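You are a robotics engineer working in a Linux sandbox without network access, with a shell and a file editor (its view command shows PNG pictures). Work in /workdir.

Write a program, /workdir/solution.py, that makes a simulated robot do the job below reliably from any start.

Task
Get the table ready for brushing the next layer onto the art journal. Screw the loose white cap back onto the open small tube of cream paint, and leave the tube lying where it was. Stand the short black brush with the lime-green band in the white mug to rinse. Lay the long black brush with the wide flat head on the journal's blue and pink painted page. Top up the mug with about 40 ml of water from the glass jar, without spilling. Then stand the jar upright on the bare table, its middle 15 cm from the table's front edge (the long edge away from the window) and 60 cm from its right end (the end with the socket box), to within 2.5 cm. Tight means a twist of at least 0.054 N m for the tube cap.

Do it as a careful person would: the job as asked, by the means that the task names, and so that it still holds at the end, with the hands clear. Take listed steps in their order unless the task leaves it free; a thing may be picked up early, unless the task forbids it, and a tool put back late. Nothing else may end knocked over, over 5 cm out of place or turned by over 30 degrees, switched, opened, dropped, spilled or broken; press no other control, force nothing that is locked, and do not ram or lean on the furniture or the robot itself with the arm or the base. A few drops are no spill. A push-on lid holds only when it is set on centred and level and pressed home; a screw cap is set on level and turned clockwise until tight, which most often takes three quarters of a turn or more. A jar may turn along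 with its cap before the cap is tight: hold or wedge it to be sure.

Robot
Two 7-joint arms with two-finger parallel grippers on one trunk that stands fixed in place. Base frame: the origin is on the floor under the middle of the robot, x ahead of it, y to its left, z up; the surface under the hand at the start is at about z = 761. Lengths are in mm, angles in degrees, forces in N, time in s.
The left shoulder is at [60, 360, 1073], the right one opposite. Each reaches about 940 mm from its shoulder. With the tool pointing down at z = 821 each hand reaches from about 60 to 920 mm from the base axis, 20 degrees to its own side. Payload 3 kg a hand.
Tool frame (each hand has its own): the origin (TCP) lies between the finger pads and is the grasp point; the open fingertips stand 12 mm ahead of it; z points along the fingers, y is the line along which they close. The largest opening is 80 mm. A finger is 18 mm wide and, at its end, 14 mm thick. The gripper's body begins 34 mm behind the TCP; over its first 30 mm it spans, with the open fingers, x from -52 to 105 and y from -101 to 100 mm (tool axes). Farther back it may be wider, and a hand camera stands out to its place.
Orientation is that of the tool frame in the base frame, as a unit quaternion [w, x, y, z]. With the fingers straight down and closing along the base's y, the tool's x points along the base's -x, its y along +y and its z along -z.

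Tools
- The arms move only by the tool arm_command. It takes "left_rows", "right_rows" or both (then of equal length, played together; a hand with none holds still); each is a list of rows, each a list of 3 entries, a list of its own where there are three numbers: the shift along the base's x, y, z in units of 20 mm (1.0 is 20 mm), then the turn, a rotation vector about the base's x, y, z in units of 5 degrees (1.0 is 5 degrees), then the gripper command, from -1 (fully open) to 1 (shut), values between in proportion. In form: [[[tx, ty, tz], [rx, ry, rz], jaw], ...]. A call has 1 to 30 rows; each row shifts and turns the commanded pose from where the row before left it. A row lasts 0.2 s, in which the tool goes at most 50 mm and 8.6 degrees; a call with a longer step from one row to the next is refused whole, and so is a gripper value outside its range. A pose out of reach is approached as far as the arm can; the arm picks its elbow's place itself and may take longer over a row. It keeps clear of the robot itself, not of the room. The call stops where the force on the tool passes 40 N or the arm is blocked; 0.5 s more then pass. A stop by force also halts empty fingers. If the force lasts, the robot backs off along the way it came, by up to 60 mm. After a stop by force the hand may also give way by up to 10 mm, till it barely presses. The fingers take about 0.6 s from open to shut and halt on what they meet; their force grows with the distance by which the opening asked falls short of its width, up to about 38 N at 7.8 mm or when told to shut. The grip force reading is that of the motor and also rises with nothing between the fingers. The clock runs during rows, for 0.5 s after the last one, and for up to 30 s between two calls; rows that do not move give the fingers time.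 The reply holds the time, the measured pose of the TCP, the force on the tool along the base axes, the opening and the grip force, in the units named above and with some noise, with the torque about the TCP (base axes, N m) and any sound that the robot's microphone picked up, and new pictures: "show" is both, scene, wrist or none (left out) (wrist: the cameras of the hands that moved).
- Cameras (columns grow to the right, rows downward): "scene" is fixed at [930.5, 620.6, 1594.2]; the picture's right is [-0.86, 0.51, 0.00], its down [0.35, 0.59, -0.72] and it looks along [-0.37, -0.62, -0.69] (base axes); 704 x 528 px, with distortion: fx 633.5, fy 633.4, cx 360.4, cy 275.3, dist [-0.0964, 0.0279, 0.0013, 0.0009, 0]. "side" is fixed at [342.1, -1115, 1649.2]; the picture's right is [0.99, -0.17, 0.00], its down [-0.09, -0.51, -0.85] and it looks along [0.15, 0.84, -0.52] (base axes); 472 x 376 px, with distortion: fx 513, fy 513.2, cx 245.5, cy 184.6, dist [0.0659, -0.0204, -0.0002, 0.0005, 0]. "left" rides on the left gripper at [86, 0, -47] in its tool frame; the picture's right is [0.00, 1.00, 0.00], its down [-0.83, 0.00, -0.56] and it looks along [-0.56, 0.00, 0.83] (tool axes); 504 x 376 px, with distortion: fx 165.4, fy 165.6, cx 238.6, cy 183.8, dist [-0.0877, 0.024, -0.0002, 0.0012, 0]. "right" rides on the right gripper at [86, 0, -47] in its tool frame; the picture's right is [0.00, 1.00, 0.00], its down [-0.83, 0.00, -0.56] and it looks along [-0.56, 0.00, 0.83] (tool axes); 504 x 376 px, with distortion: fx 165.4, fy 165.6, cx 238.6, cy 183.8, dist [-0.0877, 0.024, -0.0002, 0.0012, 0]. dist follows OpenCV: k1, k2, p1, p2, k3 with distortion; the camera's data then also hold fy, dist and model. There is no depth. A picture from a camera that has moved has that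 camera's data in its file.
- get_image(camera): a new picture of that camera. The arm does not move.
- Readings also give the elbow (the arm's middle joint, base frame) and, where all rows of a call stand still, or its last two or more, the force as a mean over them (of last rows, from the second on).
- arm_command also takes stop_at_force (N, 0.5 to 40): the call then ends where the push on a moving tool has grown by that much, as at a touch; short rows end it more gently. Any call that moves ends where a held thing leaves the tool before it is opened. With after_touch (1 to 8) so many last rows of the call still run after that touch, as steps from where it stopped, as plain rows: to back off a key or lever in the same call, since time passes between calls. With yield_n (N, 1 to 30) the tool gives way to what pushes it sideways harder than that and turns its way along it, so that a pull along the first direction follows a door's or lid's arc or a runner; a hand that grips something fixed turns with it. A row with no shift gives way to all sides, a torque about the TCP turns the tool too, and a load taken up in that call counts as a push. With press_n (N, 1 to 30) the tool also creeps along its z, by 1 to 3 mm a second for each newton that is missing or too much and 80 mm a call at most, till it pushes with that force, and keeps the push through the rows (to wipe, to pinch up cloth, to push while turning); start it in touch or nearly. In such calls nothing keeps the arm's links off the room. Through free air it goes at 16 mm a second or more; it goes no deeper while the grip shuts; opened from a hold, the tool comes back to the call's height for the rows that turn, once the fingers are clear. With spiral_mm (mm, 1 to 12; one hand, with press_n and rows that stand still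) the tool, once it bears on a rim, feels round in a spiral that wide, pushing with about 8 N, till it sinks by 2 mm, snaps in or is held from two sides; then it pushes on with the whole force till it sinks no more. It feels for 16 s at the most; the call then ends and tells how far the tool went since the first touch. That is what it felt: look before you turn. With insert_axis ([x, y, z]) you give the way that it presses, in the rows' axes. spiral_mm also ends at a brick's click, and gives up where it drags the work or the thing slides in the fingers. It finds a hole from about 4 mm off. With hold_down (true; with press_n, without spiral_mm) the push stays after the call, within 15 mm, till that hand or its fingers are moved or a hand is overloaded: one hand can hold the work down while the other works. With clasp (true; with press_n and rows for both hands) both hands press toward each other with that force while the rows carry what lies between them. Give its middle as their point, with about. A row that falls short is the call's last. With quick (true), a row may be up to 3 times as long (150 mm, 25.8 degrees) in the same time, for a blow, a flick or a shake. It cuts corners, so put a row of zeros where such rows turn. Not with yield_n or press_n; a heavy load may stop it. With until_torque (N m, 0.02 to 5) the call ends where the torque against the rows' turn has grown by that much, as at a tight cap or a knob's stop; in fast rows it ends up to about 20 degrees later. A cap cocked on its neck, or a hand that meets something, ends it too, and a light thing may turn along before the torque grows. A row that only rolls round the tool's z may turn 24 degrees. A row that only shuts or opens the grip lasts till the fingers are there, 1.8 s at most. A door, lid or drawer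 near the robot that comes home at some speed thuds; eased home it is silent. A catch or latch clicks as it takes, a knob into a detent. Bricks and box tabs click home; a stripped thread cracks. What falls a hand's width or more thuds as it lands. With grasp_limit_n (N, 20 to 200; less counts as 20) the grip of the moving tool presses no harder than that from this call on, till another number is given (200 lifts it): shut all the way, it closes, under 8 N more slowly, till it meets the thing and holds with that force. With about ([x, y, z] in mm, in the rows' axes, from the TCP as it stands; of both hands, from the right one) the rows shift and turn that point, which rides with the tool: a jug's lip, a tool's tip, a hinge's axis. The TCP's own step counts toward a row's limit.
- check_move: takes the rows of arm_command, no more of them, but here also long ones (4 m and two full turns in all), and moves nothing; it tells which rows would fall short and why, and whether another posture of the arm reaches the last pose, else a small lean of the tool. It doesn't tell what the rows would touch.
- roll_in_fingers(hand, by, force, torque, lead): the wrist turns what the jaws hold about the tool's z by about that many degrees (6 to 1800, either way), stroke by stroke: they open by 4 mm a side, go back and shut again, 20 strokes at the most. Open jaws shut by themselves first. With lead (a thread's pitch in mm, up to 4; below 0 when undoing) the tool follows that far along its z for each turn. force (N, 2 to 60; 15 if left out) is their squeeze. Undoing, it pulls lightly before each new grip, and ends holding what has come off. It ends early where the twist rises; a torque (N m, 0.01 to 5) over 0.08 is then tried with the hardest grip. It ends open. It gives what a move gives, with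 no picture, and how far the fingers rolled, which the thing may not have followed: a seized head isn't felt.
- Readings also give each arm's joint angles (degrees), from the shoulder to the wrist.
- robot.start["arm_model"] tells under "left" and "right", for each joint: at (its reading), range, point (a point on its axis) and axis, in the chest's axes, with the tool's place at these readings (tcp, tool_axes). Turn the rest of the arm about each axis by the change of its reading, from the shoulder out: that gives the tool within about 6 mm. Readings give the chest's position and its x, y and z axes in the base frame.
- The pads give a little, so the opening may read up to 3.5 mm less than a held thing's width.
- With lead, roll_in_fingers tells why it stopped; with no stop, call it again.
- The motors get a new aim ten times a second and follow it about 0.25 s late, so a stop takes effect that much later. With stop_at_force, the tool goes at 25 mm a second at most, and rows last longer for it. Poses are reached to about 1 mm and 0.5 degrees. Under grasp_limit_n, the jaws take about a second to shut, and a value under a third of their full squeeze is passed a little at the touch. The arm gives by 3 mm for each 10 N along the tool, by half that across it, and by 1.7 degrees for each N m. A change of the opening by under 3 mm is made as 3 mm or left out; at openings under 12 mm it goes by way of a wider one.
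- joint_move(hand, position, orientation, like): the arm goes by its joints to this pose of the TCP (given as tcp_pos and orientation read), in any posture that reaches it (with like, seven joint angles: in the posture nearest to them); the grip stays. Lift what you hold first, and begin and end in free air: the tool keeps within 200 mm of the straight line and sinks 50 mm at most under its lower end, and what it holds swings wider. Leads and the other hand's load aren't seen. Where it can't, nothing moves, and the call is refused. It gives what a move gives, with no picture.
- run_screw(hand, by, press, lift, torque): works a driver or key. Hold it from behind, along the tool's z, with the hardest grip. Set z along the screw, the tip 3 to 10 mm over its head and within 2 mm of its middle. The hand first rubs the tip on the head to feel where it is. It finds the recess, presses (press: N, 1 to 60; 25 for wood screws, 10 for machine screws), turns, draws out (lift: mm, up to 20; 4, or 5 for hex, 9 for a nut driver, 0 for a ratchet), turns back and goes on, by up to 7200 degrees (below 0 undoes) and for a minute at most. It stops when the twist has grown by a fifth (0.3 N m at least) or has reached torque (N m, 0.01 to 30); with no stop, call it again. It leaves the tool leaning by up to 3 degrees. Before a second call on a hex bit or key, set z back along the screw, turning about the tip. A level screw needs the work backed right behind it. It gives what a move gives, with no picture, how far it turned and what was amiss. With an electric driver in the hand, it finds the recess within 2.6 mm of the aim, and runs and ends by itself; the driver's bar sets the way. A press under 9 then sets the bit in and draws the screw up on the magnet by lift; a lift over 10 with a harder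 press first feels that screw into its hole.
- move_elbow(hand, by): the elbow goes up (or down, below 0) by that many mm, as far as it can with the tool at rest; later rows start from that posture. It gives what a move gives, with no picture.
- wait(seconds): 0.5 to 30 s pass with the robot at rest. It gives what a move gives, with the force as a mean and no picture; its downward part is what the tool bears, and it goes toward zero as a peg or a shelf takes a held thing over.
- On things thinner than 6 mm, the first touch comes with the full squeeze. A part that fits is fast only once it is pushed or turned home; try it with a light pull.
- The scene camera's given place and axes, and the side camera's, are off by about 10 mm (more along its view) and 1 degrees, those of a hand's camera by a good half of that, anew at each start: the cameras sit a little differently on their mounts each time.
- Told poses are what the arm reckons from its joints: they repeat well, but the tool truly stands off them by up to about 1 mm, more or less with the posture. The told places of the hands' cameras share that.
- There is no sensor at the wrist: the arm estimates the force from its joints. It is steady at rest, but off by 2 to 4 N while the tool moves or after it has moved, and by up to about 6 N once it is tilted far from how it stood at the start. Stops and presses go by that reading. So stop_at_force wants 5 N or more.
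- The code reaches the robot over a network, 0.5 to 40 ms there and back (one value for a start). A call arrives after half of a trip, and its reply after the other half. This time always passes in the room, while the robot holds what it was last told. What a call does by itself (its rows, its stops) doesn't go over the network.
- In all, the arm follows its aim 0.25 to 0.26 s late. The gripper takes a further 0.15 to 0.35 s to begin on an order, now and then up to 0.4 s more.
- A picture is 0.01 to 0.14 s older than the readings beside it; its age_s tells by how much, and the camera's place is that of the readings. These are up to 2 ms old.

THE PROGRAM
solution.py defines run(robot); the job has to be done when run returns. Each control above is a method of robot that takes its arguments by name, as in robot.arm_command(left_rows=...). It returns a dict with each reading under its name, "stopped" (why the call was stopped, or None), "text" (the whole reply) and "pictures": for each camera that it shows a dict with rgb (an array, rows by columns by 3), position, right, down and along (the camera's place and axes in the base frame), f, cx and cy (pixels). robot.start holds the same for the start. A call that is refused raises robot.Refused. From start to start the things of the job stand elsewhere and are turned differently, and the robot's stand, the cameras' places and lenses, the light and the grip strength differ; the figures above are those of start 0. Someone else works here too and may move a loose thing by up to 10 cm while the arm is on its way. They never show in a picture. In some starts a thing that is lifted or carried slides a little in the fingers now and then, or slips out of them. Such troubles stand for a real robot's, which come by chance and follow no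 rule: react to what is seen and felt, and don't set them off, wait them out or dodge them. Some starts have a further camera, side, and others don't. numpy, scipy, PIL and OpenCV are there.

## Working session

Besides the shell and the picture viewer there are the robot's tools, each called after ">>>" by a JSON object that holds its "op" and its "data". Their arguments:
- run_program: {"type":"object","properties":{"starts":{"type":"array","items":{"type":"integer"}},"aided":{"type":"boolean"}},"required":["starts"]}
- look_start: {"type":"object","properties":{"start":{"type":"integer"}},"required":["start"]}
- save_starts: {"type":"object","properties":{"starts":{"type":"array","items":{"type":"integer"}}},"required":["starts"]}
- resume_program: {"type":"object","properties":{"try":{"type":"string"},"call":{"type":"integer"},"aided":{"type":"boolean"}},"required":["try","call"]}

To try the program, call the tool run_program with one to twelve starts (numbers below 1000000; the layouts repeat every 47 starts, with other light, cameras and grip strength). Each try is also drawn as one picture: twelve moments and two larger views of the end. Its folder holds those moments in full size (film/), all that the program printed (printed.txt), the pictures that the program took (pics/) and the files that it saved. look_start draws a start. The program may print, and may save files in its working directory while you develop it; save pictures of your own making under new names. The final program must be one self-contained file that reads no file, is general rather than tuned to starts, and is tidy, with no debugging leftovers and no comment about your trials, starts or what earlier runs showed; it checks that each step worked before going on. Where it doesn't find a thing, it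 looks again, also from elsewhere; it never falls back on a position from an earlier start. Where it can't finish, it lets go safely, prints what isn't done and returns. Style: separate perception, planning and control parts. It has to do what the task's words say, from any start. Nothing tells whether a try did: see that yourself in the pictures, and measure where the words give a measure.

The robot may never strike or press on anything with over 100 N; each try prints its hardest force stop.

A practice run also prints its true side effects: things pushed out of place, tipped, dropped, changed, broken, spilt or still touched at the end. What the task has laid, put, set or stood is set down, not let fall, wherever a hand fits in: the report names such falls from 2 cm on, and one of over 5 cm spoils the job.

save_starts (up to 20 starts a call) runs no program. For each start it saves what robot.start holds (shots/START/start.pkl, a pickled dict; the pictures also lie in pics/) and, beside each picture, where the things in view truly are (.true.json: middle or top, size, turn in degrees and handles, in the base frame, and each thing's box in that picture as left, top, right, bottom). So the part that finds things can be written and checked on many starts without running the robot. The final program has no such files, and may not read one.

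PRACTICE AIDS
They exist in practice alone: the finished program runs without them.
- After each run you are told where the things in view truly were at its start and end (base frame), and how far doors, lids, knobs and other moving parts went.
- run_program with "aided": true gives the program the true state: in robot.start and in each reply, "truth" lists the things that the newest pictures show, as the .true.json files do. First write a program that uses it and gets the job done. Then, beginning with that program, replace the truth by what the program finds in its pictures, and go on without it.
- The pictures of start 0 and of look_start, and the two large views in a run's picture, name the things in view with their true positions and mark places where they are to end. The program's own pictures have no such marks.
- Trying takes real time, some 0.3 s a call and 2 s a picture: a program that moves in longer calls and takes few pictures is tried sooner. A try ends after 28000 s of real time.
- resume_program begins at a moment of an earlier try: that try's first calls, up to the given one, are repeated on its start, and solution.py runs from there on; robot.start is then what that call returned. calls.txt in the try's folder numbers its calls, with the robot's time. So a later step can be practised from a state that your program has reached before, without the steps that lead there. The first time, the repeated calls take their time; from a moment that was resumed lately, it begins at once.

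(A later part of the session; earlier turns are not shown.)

```bash
cd /workdir; ls; wc -l src/* dev/*; cat build.sh; cat src/p1_geometry.py
```

```text
__pycache__
build.sh
dev
pics
runs
shots
solution.py
src
start0
tmp
  186 src/p1_geometry.py
  688 src/p3_planning.py
  513 src/p4_control.py
   56 dev/base.py
   66 dev/cam.py
   45 dev/hooks.py
   36 dev/kin.py
   27 dev/stub.py
   23 dev/truthscene.py
 1640 total
#!/bin/bash
cd /workdir
case $1 in
 stub) cat src/p1_geometry.py dev/stub.py src/p3_planning.py src/p4_control.py dev/truthscene.py dev/hooks.py $2 > solution.py;;
 dev) cat src/p1_geometry.py src/p2_perception.py src/p3_planning.py src/p4_control.py dev/hooks.py $2 > solution.py;;
 final) cat src/p1_geometry.py src/p2_perception.py src/p3_planning.py src/p4_control.py > solution.py;;
esac
python -m py_compile solution.py && wc -l solution.py
"""Gets the table ready for the next layer of the art journal.

The file has four parts: shared geometry, perception (pictures to measurements), planning
(measurements to tool routes) and control (routes to robot calls, with a check after each step).
Lengths are in mm, angles in degrees, volumes in ml; poses are 4x4 matrices in the base frame.
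"""
import itertools
from dataclasses import dataclass, field, replace

import cv2
import numpy as np
from scipy import ndimage
from scipy.optimize import brentq, least_squares
from scipy.spatial import cKDTree
from scipy.spatial.transform import Rotation

# ======================================================================================
# The job, the things and shared geometry
# ======================================================================================

POUR_ML = 40.0
JAR_FROM_FRONT, JAR_FROM_RIGHT = 150.0, 600.0
CAP_TORQUE, CAP_LEAD = 0.1, 3.0
NOMINAL_TABLE = 761.0

CAP_RADIUS, CAP_HEIGHT = 18.0, 19.0
TUBE_LENGTH, TUBE_RADIUS, TUBE_SLOPE = 132.0, 17.5, 7.5
MUG_RADIUS, MUG_BORE, MUG_HEIGHT, MUG_FLOOR, MUG_HANDLE = 43.0, 39.0, 97.0, 7.0, 76.0
JAR_RADIUS, JAR_NECK, JAR_HEIGHT = 35.5, 31.5, 128.0
JAR_BORE = ((4.0, 33.0), (94.0, 33.0), (111.0, 28.0), (128.0, 28.0))
PAGE_LENGTH, PAGE_WIDTH, PAGE_HEIGHT = 210.0, 148.0, 10.0
BRUSH_LENGTH = {"short brush": 174.0, "long brush": 230.0}
BRUSH_RADIUS = {"short brush": 3.5, "long brush": 5.0}

UP = np.array([0.0, 0.0, 1.0])
JAR_LIP = np.array([JAR_BORE[-1][1], 0.0, JAR_HEIGHT])
TOOL_DOWN = np.diag([-1.0, 1.0, -1.0])
CAMERA_ON_TOOL = np.array([86.0, 0.0, -47.0])


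@dataclass(frozen=True)
class Spot:
    """Where a thing is on the table. The yaw points to its neck, bristles or handle."""
    x: float
    y: float
    yaw: float = 0.0

    @property
    def along(self):
        return heading(self.yaw)

    def point(self, z, ahead=0.0):
        return np.array([self.x, self.y, 0.0]) + np.multiply.outer(z, UP) + np.multiply.outer(ahead, self.along)

    def distance(self, other):
        return float(np.hypot(self.x - other.x, self.y - other.y))

    def differs(self, other, reach=10.0, angle=15.0):
        return self.distance(other) > reach or abs(wrap(self.yaw - other.yaw)) > angle


@dataclass
class Scene:
    """All that is known of the table."""
    table: float = NOMINAL_TABLE
    things: dict = field(default_factory=dict)
    clutter: np.ndarray = None
    capped: bool = False
    standing_brush: np.ndarray = None
    jar_goal: Spot = None


def unit(v):
    v = np.asarray(v, float)
    return v / np.maximum(np.linalg.norm(v, axis=-1, keepdims=True), 1e-9)


def wrap(degrees):
    return (degrees + 180.0) % 360.0 - 180.0


def heading(yaw):
    a = np.radians(yaw)
    return np.stack([np.cos(a), np.sin(a), np.zeros_like(a)], -1)


def yaw_of(v):
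    return np.degrees(np.arctan2(v[..., 1], v[..., 0]))


def rotation(vector):
    """Rotation matrices from rotation vectors in degrees."""
    vector = np.asarray(vector, float)
    return Rotation.from_rotvec(np.radians(vector).reshape(-1, 3)).as_matrix().reshape(vector.shape + (3,))


def rotation_vector(matrix):
    return np.degrees(Rotation.from_matrix(matrix.reshape(-1, 3, 3)).as_rotvec()).reshape(matrix.shape[:-1])


def turn(axis, degrees):
    return rotation(np.asarray(axis, float) * np.asarray(degrees, float)[..., None])


def tool_axes(yaw=0.0, pitch=0.0, roll=0.0):
    """Fingers down, then leant towards the yaw by the pitch. At roll 0 the camera trails."""
    return turn(UP, yaw) @ turn([0, -1, 0], pitch) @ TOOL_DOWN @ turn(UP, roll)


def pose(position, axes):
    position = np.asarray(position, float)
    result = np.zeros(np.broadcast_shapes(position.shape[:-1], axes.shape[:-2]) + (4, 4))
    result[..., :3, :3], result[..., :3, 3], result[..., 3, 3] = axes, position, 1.0
    return result


def shifted(poses, offset):
    return pose(poses[..., :3, 3] + offset, poses[..., :3, :3])


def carried(poses, points):
    """Points given in the frame of the poses, in the base frame."""
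    return points @ np.swapaxes(poses[..., :3, :3], -1, -2) + poses[..., None, :3, 3]


def difference(a, b):
    """The shift and the rotation vector that lead from pose a to pose b."""
    return b[..., :3, 3] - a[..., :3, 3], rotation_vector(b[..., :3, :3] @ np.swapaxes(a[..., :3, :3], -1, -2))


def between(a, b, share):
    shift, spin = difference(a, b)
    return pose(a[..., :3, 3] + shift * share, rotation(spin * share) @ a[..., :3, :3])


def frame_of(spot):
    return pose(spot.point(0.0), turn(UP, spot.yaw))


def displacement(name, planned, found):
    """The move that takes a thing from its planned to its found spot; the turn of a round thing does not matter."""
    if name in ("cap", "mug", "jar"):
        found = replace(found, yaw=planned.yaw)
    return frame_of(found) @ np.linalg.inv(frame_of(planned))


def on_page(page, points, margin=0.0):
    local = (points[..., :2] - [page.x, page.y]) @ turn(UP, page.yaw)[:2, :2]
    return (np.abs(local) < [PAGE_LENGTH / 2 + margin, PAGE_WIDTH / 2 + margin]).all(-1)


def combinations(*choices):
    """One array for each list of choices; together they run through every combination."""
    return [grid.ravel() for grid in np.meshgrid(*map(np.asarray, choices), indexing="ij")]


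def ring(radius, z, count=24):
    return heading(np.linspace(0, 360, count, endpoint=False)) * radius + UP * z


class Grid:
    """A square lattice over the table; rows run along x and columns along y."""

    def __init__(self, x0, x1, y0, y1, step):
        self.origin, self.step = np.array([x0, y0], float), step
        self.shape = (int((x1 - x0) / step) + 1, int((y1 - y0) / step) + 1)

    @classmethod
    def around(cls, spot, reach, step):
        return cls(spot.x - reach, spot.x + reach, spot.y - reach, spot.y + reach, step)

    def points(self, z):
        xy = np.moveaxis(np.indices(self.shape), 0, -1) * self.step + self.origin
        return np.dstack([xy, np.full(self.shape, float(z))])

    def place(self, row, column):
        return np.stack([row, column], -1) * self.step + self.origin

    def cells(self, points):
        index = np.rint((points[..., :2] - self.origin) / self.step).astype(np.int32)
        return index[..., 0].clip(0, self.shape[0] - 1), index[..., 1].clip(0, self.shape[1] - 1)


CLUTTER_GRID = Grid(160, 1120, -720, 720, 4.0)
```

```bash
cd /workdir; cat src/p4_control.py
```

```text
# ======================================================================================
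# Control
# ======================================================================================

SURVEY_HEIGHT = 245.0
SURVEY = {"left": [(410, 250, 0, -20, 0), (560, 110, -45, -12, 0), (650, 350, -20, -12, 0), (740, 110, 35, -10, 0),
                   (800, 200, 20, 25, 180)],
          "right": [(400, -190, 0, -22, 0), (400, -450, -80, -10, 0), (640, -330, -20, -12, 0), (570, -70, 45, -12, 0),
                    (760, -90, 70, -5, 0), (800, -260, 0, 25, 180)]}
SECOND_SURVEY = {"left": [(380, 420, -30, -15, 0), (400, 60, -20, -25, 0), (620, 230, 40, -20, 0), (760, 300, -40, 0, 0),
                          (790, 50, -15, 20, 180)],
                 "right": [(380, -330, 30, -15, 0), (520, -520, -20, -20, 0), (560, -200, -30, -20, 0), (740, -420, 40, 0, 0),
                           (800, -130, 15, 20, 180)]}
ATTEMPTS, TRIES = 10, 5
GENTLE_GRIP, FULL_GRIP = 20, 200
POUR_TOLERANCE = 9.0


class Mishap(Exception):
    """Something went otherwise than planned; the step may be tried again."""


@dataclass
class Load:
    """What a hand holds: its name, its width and where it sits in the hand."""
    name: str
    width: float
    held: np.ndarray = None


class Hand:
    """One arm with its gripper and camera."""

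    def __init__(self, robot, readings, side):
        self.robot, self.readings, self.side = robot, readings, side
        chest = pose(readings["chest position"], np.transpose(readings["chest axes"]))
        self.arm = Arm(readings["arm_model"][side], chest, side)
        self.jaw = -1.0
        self.load = None
        self.parked = False

    def reading(self, name):
        return np.asarray(self.readings[f"{self.side}_{name}"], float)

    @property
    def pose(self):
        return pose(self.reading("tcp_pos"), Rotation.from_quat(np.roll(self.reading("orientation"), -1)).as_matrix())

    @property
    def posture(self):
        return np.radians(self.reading("joint angles"))

    @property
    def width(self):
        return float(self.reading("grip_width"))

    def call(self, control, **arguments):
        try:
            reply = getattr(self.robot, control)(**arguments)
        except self.robot.Refused as refusal:
            raise Mishap(f"{control} was refused: {refusal}") from refusal
        self.readings.update(reply)
        self.check_load(reply["stopped"] or "")
        return reply

    def check_load(self, stopped=""):
        if self.load and (self.width < 0.6 * self.load.width - 1 or "left the tool" in stopped and self.side in stopped):
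            name, self.load = self.load.name, None
            raise Mishap(f"the {name} slipped out of the fingers")

    def command(self, rows, **options):
        return self.call("arm_command", **{f"{self.side}_rows": rows}, **options)["stopped"]

    def stay(self, count, **options):
        return self.command([[[0, 0, 0], [0, 0, 0], self.jaw]] * count, **options)

    def play(self, poses, **options):
        """Goes through the poses, one in each row; gives the reason if it was stopped."""
        self.parked = False
        poses = np.array([self.pose, *poses])
        rows = [[(shift / 20).tolist(), (spin / 5).tolist(), self.jaw] for shift, spin in zip(*difference(poses[:-1], poses[1:]))]
        for first in range(0, len(rows), 30):
            stopped = self.command(rows[first:first + 30], **options)
            if stopped:
                return stopped
        return None

    def glide(self, *goals, shift=45.0, spin=8.0):
        """Goes along straight lines through the goals, by at most this shift and spin in a row."""
        stopped = self.play(eased_steps([self.pose, *goals], shift, spin))
        miss, twist = map(np.linalg.norm, difference(self.pose, goals[-1]))
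        if stopped or miss > 12 or twist > 5:
            raise Mishap(stopped or f"the {self.side} hand fell short of its goal")

    def feel(self, goal, slow, force=6.0):
        """Goes to the goal, slowly for the last part, and stops at a touch. Gives the distance that was left."""
        shift = difference(self.pose, goal)[0]
        stages = [(shifted(goal, -unit(shift) * slow), 5.0)] if np.linalg.norm(shift) > slow + 3 else []
        for stage, step in stages + [(goal, 1.5)]:
            if self.play(eased_steps([self.pose, stage], step, 2.0), stop_at_force=force):
                break
        return float(difference(self.pose, goal)[0] @ unit(shift))

    def swing(self, goal, posture=None):
        """Goes by the joints to a pose at travel height."""
        self.parked = False
        posture = self.arm.postures(goal[None])[0][0] if posture is None else posture
        stopped = self.call("joint_move", hand=self.side, position=goal[:3, 3].tolist(), like=np.degrees(posture).tolist(),
                            orientation=np.roll(Rotation.from_matrix(goal[:3, :3]).as_quat(), 1).tolist())["stopped"]
        if stopped:
            raise Mishap(stopped)

    def open(self, width):
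        self.load, self.jaw = None, float(np.clip(1 - width / 40, -1, 1))
        self.stay(3)

    def shut(self, limit=GENTLE_GRIP):
        self.jaw = 1.0
        if self.stay(3, grasp_limit_n=limit):
            self.stay(3)

    def rise(self, table):
        """Goes straight up clear of all things, then to travel height."""
        here = self.pose
        if here[2, 3] < table + TRAVEL_HEIGHT - 20:
            clear = shifted(here, UP * max(0.0, table + 220 - here[2, 3]))
            self.play(eased_steps([here, clear, overhead(self.arm, clear, table + TRAVEL_HEIGHT)], 45.0, 8.0))
        if self.pose[2, 3] < table + TRAVEL_HEIGHT - 60:
            raise Mishap(f"the {self.side} hand could not rise")

    def park(self, table):
        if not self.parked:
            self.rise(table)
            self.swing(parking_pose(self.arm, table))
            self.parked = True

    def picture(self):
        self.call("wait", seconds=0.5)
        return self.robot.get_image(camera=self.side)["pictures"][self.side]


class Job:
    """The steps of the task. Each checks its result, and can be begun anew after a mishap."""

    def __init__(self, robot):
        readings = dict(robot.start)
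        self.hands = {side: Hand(robot, readings, side) for side in SIDES}
        self.arms = {side: hand.arm for side, hand in self.hands.items()}
        self.scene = Scene()
        self.sight = Sight(self.scene)
        self.tube_home = None
        self.first_volume = None

    def persist(self, step):
        """Tries a step until it is done; after a mishap all is put down and the table is surveyed again."""
        for attempt in range(ATTEMPTS):
            try:
                if attempt or not self.scene.things:
                    self.put_all_down()
                    self.survey()
                step()
                return True
            except Mishap as mishap:
                print(f"trouble: {mishap}")
        return False

    def finish(self):
        """Leaves both hands empty and clear of the table."""
        for _ in range(TRIES):
            try:
                self.put_all_down()
                for hand in self.hands.values():
                    hand.park(self.scene.table)
                return
            except Mishap as mishap:
                print(f"trouble: {mishap}")

    def put_all_down(self):
        ways = {"cap": self.put_cap_down, "tube": self.put_tube_home, "jar": self.put_jar_at_goal,
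                "short brush": self.lay_brush_aside, "long brush": self.lay_brush_aside}
        for hand in (self.hands["right"], self.hands["left"]):
            if hand.load:
                ways[hand.load.name](hand)

    # ---- looking and getting there

    def look(self, hand):
        picture = hand.picture()
        return self.sight.view(hand.side, picture, hand.pose, hand.width)

    def survey(self):
        views = []
        for tour in (SURVEY, SECOND_SURVEY):
            for side, stops in tour.items():
                views += self.look_around(self.hands[side], stops)
            missing = self.sight.take_in(views)
            if not missing:
                return
        raise Mishap("not found: " + ", ".join(missing))

    def look_around(self, hand, stops):
        self.make_way_for(hand)
        views = []
        for x, y, yaw, pitch, roll in stops:
            goal = pose([x, y, NOMINAL_TABLE + SURVEY_HEIGHT], tool_axes(yaw, pitch, roll))
            if not views or roll:
                hand.rise(NOMINAL_TABLE)
                hand.swing(overhead(hand.arm, goal, NOMINAL_TABLE + TRAVEL_HEIGHT))
            if not views:
                hand.open(80)
            hand.glide(goal)
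            views.append(self.look(hand))
        return views

    def make_way_for(self, hand):
        for other in self.hands.values():
            if other is not hand and not other.load:
                other.park(self.scene.table)

    def enter(self, route, name):
        """Brings the route's hand to the first pose of the route, in the planned posture."""
        if route is None:
            raise Mishap(f"there is no safe way for the {name}")
        hand = self.hands[route.side]
        self.make_way_for(hand)
        hand.rise(self.scene.table)
        hand.swing(route.poses["entry"], route.postures["entry"])
        return hand

    def close_in(self, name, plan):
        """Comes down to just over a thing, looking on the way; plans anew if something has been moved.

        Gives the hand, the route and the shift and turn by which the thing was found off its planned place.
        """
        for _ in range(TRIES):
            planned, route = dict(self.scene.things), plan()
            hand, views = self.enter(route, name), []
            if not hand.load:
                hand.open(route.opening)
            for stage in [stage for stage in ("entry", "above", "near") if stage in route.poses]:
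                if views:
                    hand.glide(route.poses[stage])
                views.append(self.look(hand))
                if not self.sight.follow(name, views):
                    raise Mishap(f"the {name} is no longer where it was")
                if any(spot.differs(planned[other]) for other, spot in self.scene.things.items()):
                    break
            else:
                return hand, route, displacement(name, planned[name], self.scene.things[name])
        raise Mishap(f"the {name} could not be approached")

    def fetch(self, name, plan, least, most):
        """Takes a round thing or the tube, checks its width and lifts it; gives the hand and its route."""
        hand, route, correction = self.close_in(name, plan)
        near, final, lifted = (correction @ route.poses[stage] for stage in ("near", "final", "lifted"))
        hand.glide(near, between(near, final, 0.2), shift=15.0)
        if hand.feel(final, slow=6) > 3:
            hand.glide(near, shift=15.0)
            raise Mishap(f"the fingers met something on the way to the {name}")
        hand.shut()
        width = hand.width
        if not least < width < most:
            hand.open(route.opening)
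            hand.glide(near, shift=15.0)
            raise Mishap(f"the fingers closed to {width:.0f} mm on the {name}")
        if name == "jar":
            hand.shut(FULL_GRIP)
        spot, hand.load = self.scene.things.pop(name), Load(name, width, route.notes.get("held"))
        if name == "tube" and self.tube_home is None:
            self.tube_home = spot
        hand.glide(lifted, shift=10.0)
        return hand, route

    def confirm(self, name, hand, expected, reach, views):
        """Checks that a thing that has been let go is seen where it should be."""
        self.scene.things[name] = expected
        if not self.sight.follow(name, views) or self.scene.things[name].distance(expected) > reach:
            raise Mishap(f"the {name} is not where it was put")

    # ---- the cap

    def cap_tube(self):
        scene, turner, holder = self.scene, self.hands["right"], self.hands["left"]
        if scene.capped:
            if scene.things["tube"].differs(self.tube_home, 12, 10):
                self.shift_tube_home()
            return
        if self.tube_home is not None and plan_tube_grip(holder.arm, scene) is None:
            self.shift_tube_home()
        _, route = self.fetch("cap", lambda: plan_cap_grip(turner.arm, scene), 30, 38)
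        turner.glide(route.poses["waiting"], shift=25.0)
        _, route = self.fetch("tube", lambda: plan_tube_grip(holder.arm, scene), 30, 46)
        turner.check_load()
        holder.glide(*(route.poses[stage] for stage in ("turned", "tipped", "shown")), shift=20.0, spin=5.0)
        self.look(holder)
        self.screw_on(turner, holder, self.set_cap_on_neck(turner, holder))
        self.put_tube_home(holder)

    def set_cap_on_neck(self, turner, holder):
        """Looks at the neck from three sides and lowers the cap onto it; gives the neck's tip."""
        guess = carried(holder.pose, NECK_IN_HAND[None])[0]
        stops, views = neck_viewpoints(guess), []
        turner.glide(shifted(turner.pose, UP * (stops[0, 2, 3] + 25 - turner.pose[2, 3])), shifted(stops[0], UP * 25), shift=30.0)
        for stop in stops:
            turner.glide(stop)
            views.append(self.look(turner))
        holder.check_load()
        neck, cap = self.sight.neck(views, guess), self.sight.held_cap(views[-1])
        if neck is None or cap is None:
            raise Mishap("the neck or the cap cannot be made out")
        touching = pose(neck - CAPPING_AXES @ cap, CAPPING_AXES)
        turner.glide(shifted(touching, UP * 16), shifted(touching, UP * 7), shift=12.0)
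        gap = turner.feel(shifted(touching, -UP * 12), slow=19)
        print("  dbg cap", np.round(cap, 1), np.round(neck - guess, 1), round(gap, 1))
        turner.stay(5, press_n=6)
        return neck

    def screw_on(self, turner, holder, neck):
        cap, height, turner.load = turner.load, turner.pose[2, 3], None
        reply = turner.call("roll_in_fingers", hand=turner.side, by=720, force=20, torque=CAP_TORQUE, lead=CAP_LEAD)
        print("  dbg roll", reply["fingers rolled"], round(height - turner.pose[2, 3], 1), reply["stopped"])
        if "torque" not in (reply["stopped"] or "") or reply["fingers rolled"] < 250:
            turner.call("roll_in_fingers", hand=turner.side, by=-720, force=20, lead=-CAP_LEAD)
            turner.shut()
            turner.load = cap
            turner.glide(shifted(turner.pose, UP * 30), shift=5.0)
            raise Mishap("the cap did not run down its thread")
        self.scene.capped = True
        turner.open(70)
        turner.glide(shifted(turner.pose, UP * 40))
        self.look(turner)
        holder.check_load()

    def put_cap_down(self, hand):
        waiting = waiting_pose(self.scene)
        height = max(hand.pose[2, 3] + 30, waiting[2, 3])
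        hand.glide(shifted(hand.pose, UP * 30), shifted(waiting, UP * (height - waiting[2, 3])), waiting, shift=25.0)
        hand.feel(shifted(waiting, UP * (self.scene.table + CAP_GRIP_HEIGHT - waiting[2, 3])), slow=10)
        hand.open(56)
        hand.glide(waiting)

    def shift_tube_home(self):
        self.put_tube_home(self.fetch("tube", lambda: plan_tube_shift(self.arms, self.scene, self.tube_home), 30, 46)[0])

    def put_tube_home(self, hand):
        self.make_way_for(hand)
        route = plan_tube_return(hand.arm, self.scene, hand.pose, hand.posture, hand.load.held, self.tube_home)
        if route is None:
            raise Mishap("there is no safe way to lay the tube down")
        hand.glide(*(route.poses[stage] for stage in ("tipped", "turned", "near")), shift=20.0, spin=5.0)
        hand.feel(shifted(route.poses["final"], -UP * 2), slow=16)
        hand.open(66)
        hand.glide(route.poses["near"], shift=20.0)
        hand.glide(shifted(route.poses["near"], UP * 60))
        self.confirm("tube", hand, self.tube_home, 12, [self.look(hand)])

    # ---- the brushes

    def fetch_brush(self, name, plan):
        """Takes a lying brush. A slanting pinch may only turn it towards the fingers; then it is pinched again."""
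        for _ in range(TRIES):
            hand, route, _ = self.close_in(name, plan)
            (grip,), (held,), (to_journal,) = brush_grip(self.scene, name, route.notes["shape"][None])
            self.reach_beside_brush(hand, grip, to_journal)
            height = hand.pose[2, 3]
            hand.shut()
            print("  dbg", name, route.side, route.notes["shape"], "w", hand.width, "rise", round(hand.pose[2, 3] - height, 1))
            if 2.5 < hand.width < 20 and hand.pose[2, 3] - height < 1.5:
                hand.load = Load(name, hand.width, held)
                del self.scene.things[name]
                hand.glide(shifted(hand.pose, UP * 40), shift=12.0)
                return hand
            hand.open(route.opening)
            hand.glide(route.poses["near"], route.poses["above"], shift=20.0)
            self.sight.follow(name, [self.look(hand)])
        raise Mishap(f"the fingers did not get hold of the {name}")

    @staticmethod
    def reach_beside_brush(hand, grip, to_journal):
        """Lowers the fingertips till they touch; close to the journal, they feel for the gap beside it."""
        for remaining in range(TRIES if to_journal.any() else 0, -1, -1):
            hand.glide(shifted(grip, UP * 22), shifted(grip, UP * 16), shift=12.0)
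            gap = hand.feel(shifted(grip, -UP * 4), slow=20, force=5.0) - 4
            print("  dbg gap", round(gap, 1), to_journal.round(1))
            if gap < 3 or not remaining:
                return
            grip = shifted(grip, to_journal * (-1.3 if gap > 7 else 0.9))
            hand.glide(shifted(hand.pose, UP * 10))

    def lay_brush(self, hand, route, correction):
        name = hand.load.name
        near, final = correction @ route.poses["near"], correction @ route.poses["final"]
        hand.glide(near)
        hand.feel(final, slow=14)
        hand.open(route.opening)
        hand.glide(near, shift=20.0)
        hand.glide(shifted(near, UP * 80))
        laid = correction @ frame_of(Spot(*route.notes["middle"][:2], route.notes["yaw"]))
        self.confirm(name, hand, Spot(*laid[:2, 3], yaw_of(laid[:3, 0])), 30, [self.look(hand)])

    def lay_brush_aside(self, hand):
        route = plan_laying_aside(hand.arm, self.scene, hand.load.name, hand.load.held)
        self.enter(route, hand.load.name).glide(route.poses["above"])
        self.lay_brush(hand, route, np.eye(4))

    def stand_short_brush(self):
        scene = self.scene
        if scene.standing_brush is not None:
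            return
        sides = rate_leaning_sides(self.arms, scene)
        if plan_short_brush_grip(self.arms, scene, sides) is None:
            self.lay_brush_aside(self.fetch_brush("short brush", lambda: plan_any_brush_grip(self.arms, scene, "short brush")))
        hand = self.fetch_brush("short brush", lambda: plan_short_brush_grip(self.arms, scene, sides))
        _, route, correction = self.close_in("mug", lambda: plan_standing(hand.arm, scene, hand.load.held, sides))
        near, final, clear, away = (correction @ route.poses[stage] for stage in ("near", "final", "clear", "away"))
        hand.glide(near)
        gap = hand.feel(final, slow=8)
        print("  dbg stand", route.notes["azimuth"], route.notes["lean"], round(gap, 1), hand.width)
        if gap > 15:
            hand.glide(near, shift=15.0)
            raise Mishap("the short brush did not go down into the mug")
        hand.open(route.opening)
        hand.glide(clear, shift=8.0)
        views = [self.look(hand)]
        hand.glide(away)
        scene.standing_brush = self.sight.standing_brush(views + [self.look(hand)])
        if scene.standing_brush is None:
            raise Mishap("the short brush is not seen in the mug")

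    def lay_long_brush(self):
        scene = self.scene
        hand = self.fetch_brush("long brush", lambda: plan_long_brush_grip(self.arms, scene))
        _, route, correction = self.close_in("page", lambda: plan_laying_on_page(hand.arm, scene, hand.load.held))
        self.lay_brush(hand, route, correction)
        route = plan_head_touch(hand.arm, scene, hand.pose, hand.posture)
        if route:
            hand.open(0)
            hand.glide(route.poses["above"], route.poses["near"])
            print("  dbg touch", round(hand.feel(route.poses["final"], slow=20, force=5.0), 1))
            hand.glide(route.poses["above"], shift=20.0)
            self.confirm("long brush", hand, scene.things["long brush"], 25, [self.look(hand)])

    # ---- the water

    def pour_and_set_jar(self):
        scene = self.scene
        if plan_pouring(self.arms, scene) is None:
            self.put_jar_at_goal(self.fetch("jar", lambda: plan_jar_fetching(self.arms, scene), 55, 68)[0])
        hand, route = self.fetch("jar", lambda: plan_pouring(self.arms, scene), 64, 76)
        mug = scene.things["mug"]
        views = [self.look(hand)]
        for _ in range(3):
            self.sight.follow("mug", views)
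            if scene.things["mug"].distance(mug) > 20:
                raise Mishap("the mug has been moved")
            hand.glide(displacement("mug", mug, scene.things["mug"]) @ route.poses["beside"], shift=18.0, spin=4.0)
            views = [self.look(hand)]
            volume = self.water_in_hand(hand, views[0])
            self.first_volume = self.first_volume or volume
            owed = POUR_ML - (self.first_volume - volume)
            print("  dbg owed", round(owed, 1), round(volume, 1), route.side, route.notes["p"], route.notes["aside"], route.notes["lift"])
            if owed < POUR_TOLERANCE:
                break
            self.pour(hand, route, mug, volume, owed)
        self.put_jar_at_goal(hand)

    def water_in_hand(self, hand, view):
        hand.load.held = self.sight.held_jar(view, hand.load.held)
        return self.sight.water_volume(view, hand.load.held)

    def pour(self, hand, route, planned_mug, volume, amount):
        """Tips the jar to just short of its brim, checks the mug and the grip once more, and pours briskly."""
        def holding(tilts, **where):
            return tipped_jar(self.scene, route.notes["direction"], np.array(tilts), hand.load.held, route.notes["aside"], **where)

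        tilts = pouring_tilts(volume, amount)
        hand.glide(holding(LEANING_TILT, **LEANING), shift=12.0, spin=3.0)
        view = self.look(hand)
        if not self.sight.follow("mug", [view]) or self.scene.things["mug"].distance(planned_mug) > 20:
            raise Mishap("the mug has been moved")
        hand.glide(*holding(np.linspace(LEANING_TILT, tilts[0], 3)[1:]), shift=10.0, spin=2.5)
        hand.load.held = self.sight.held_jar(self.look(hand), hand.load.held)
        stopped = hand.play(holding(tilts[1:]))
        self.look(hand)
        hand.glide(*holding(np.linspace(tilts[0], LEANING_TILT, 3)[:2]), holding(LEANING_TILT, **LEANING), shift=12.0, spin=4.0)
        if stopped:
            raise Mishap(stopped)

    def put_jar_at_goal(self, hand):
        scene = self.scene
        route = plan_jar_setting(hand.arm, scene, hand.pose, hand.posture, hand.load.held, scene.jar_goal)
        if route is None:
            raise Mishap("there is no safe way to set the jar down")
        hand.glide(*(route.poses[stage] for stage in ("level", "midway", "above")), shift=20.0, spin=4.0)
        final = route.poses["final"] @ np.linalg.inv(hand.load.held) @ self.sight.held_jar(self.look(hand), hand.load.held)
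        hand.glide(shifted(final, UP * 20), shift=12.0, spin=4.0)
        hand.feel(shifted(final, -UP * 8), slow=18, force=5.0)
        hand.open(80)
        hand.glide(route.poses["clear"], shift=12.0)
        views = [self.look(hand)]
        hand.glide(route.poses["away"])
        self.confirm("jar", hand, scene.jar_goal, 12, views + [self.look(hand)])


def run(robot):
    job = Job(robot)
    steps = {"screw the cap onto the tube": job.cap_tube,
             "stand the short brush in the mug": job.stand_short_brush,
             "lay the long brush on the page": job.lay_long_brush,
             "top up the mug and stand the jar in its place": job.pour_and_set_jar}
    undone = list(itertools.dropwhile(lambda task: job.persist(steps[task]), steps))
    job.finish()
    print("not done: " + "; ".join(undone) if undone else "all done")
```

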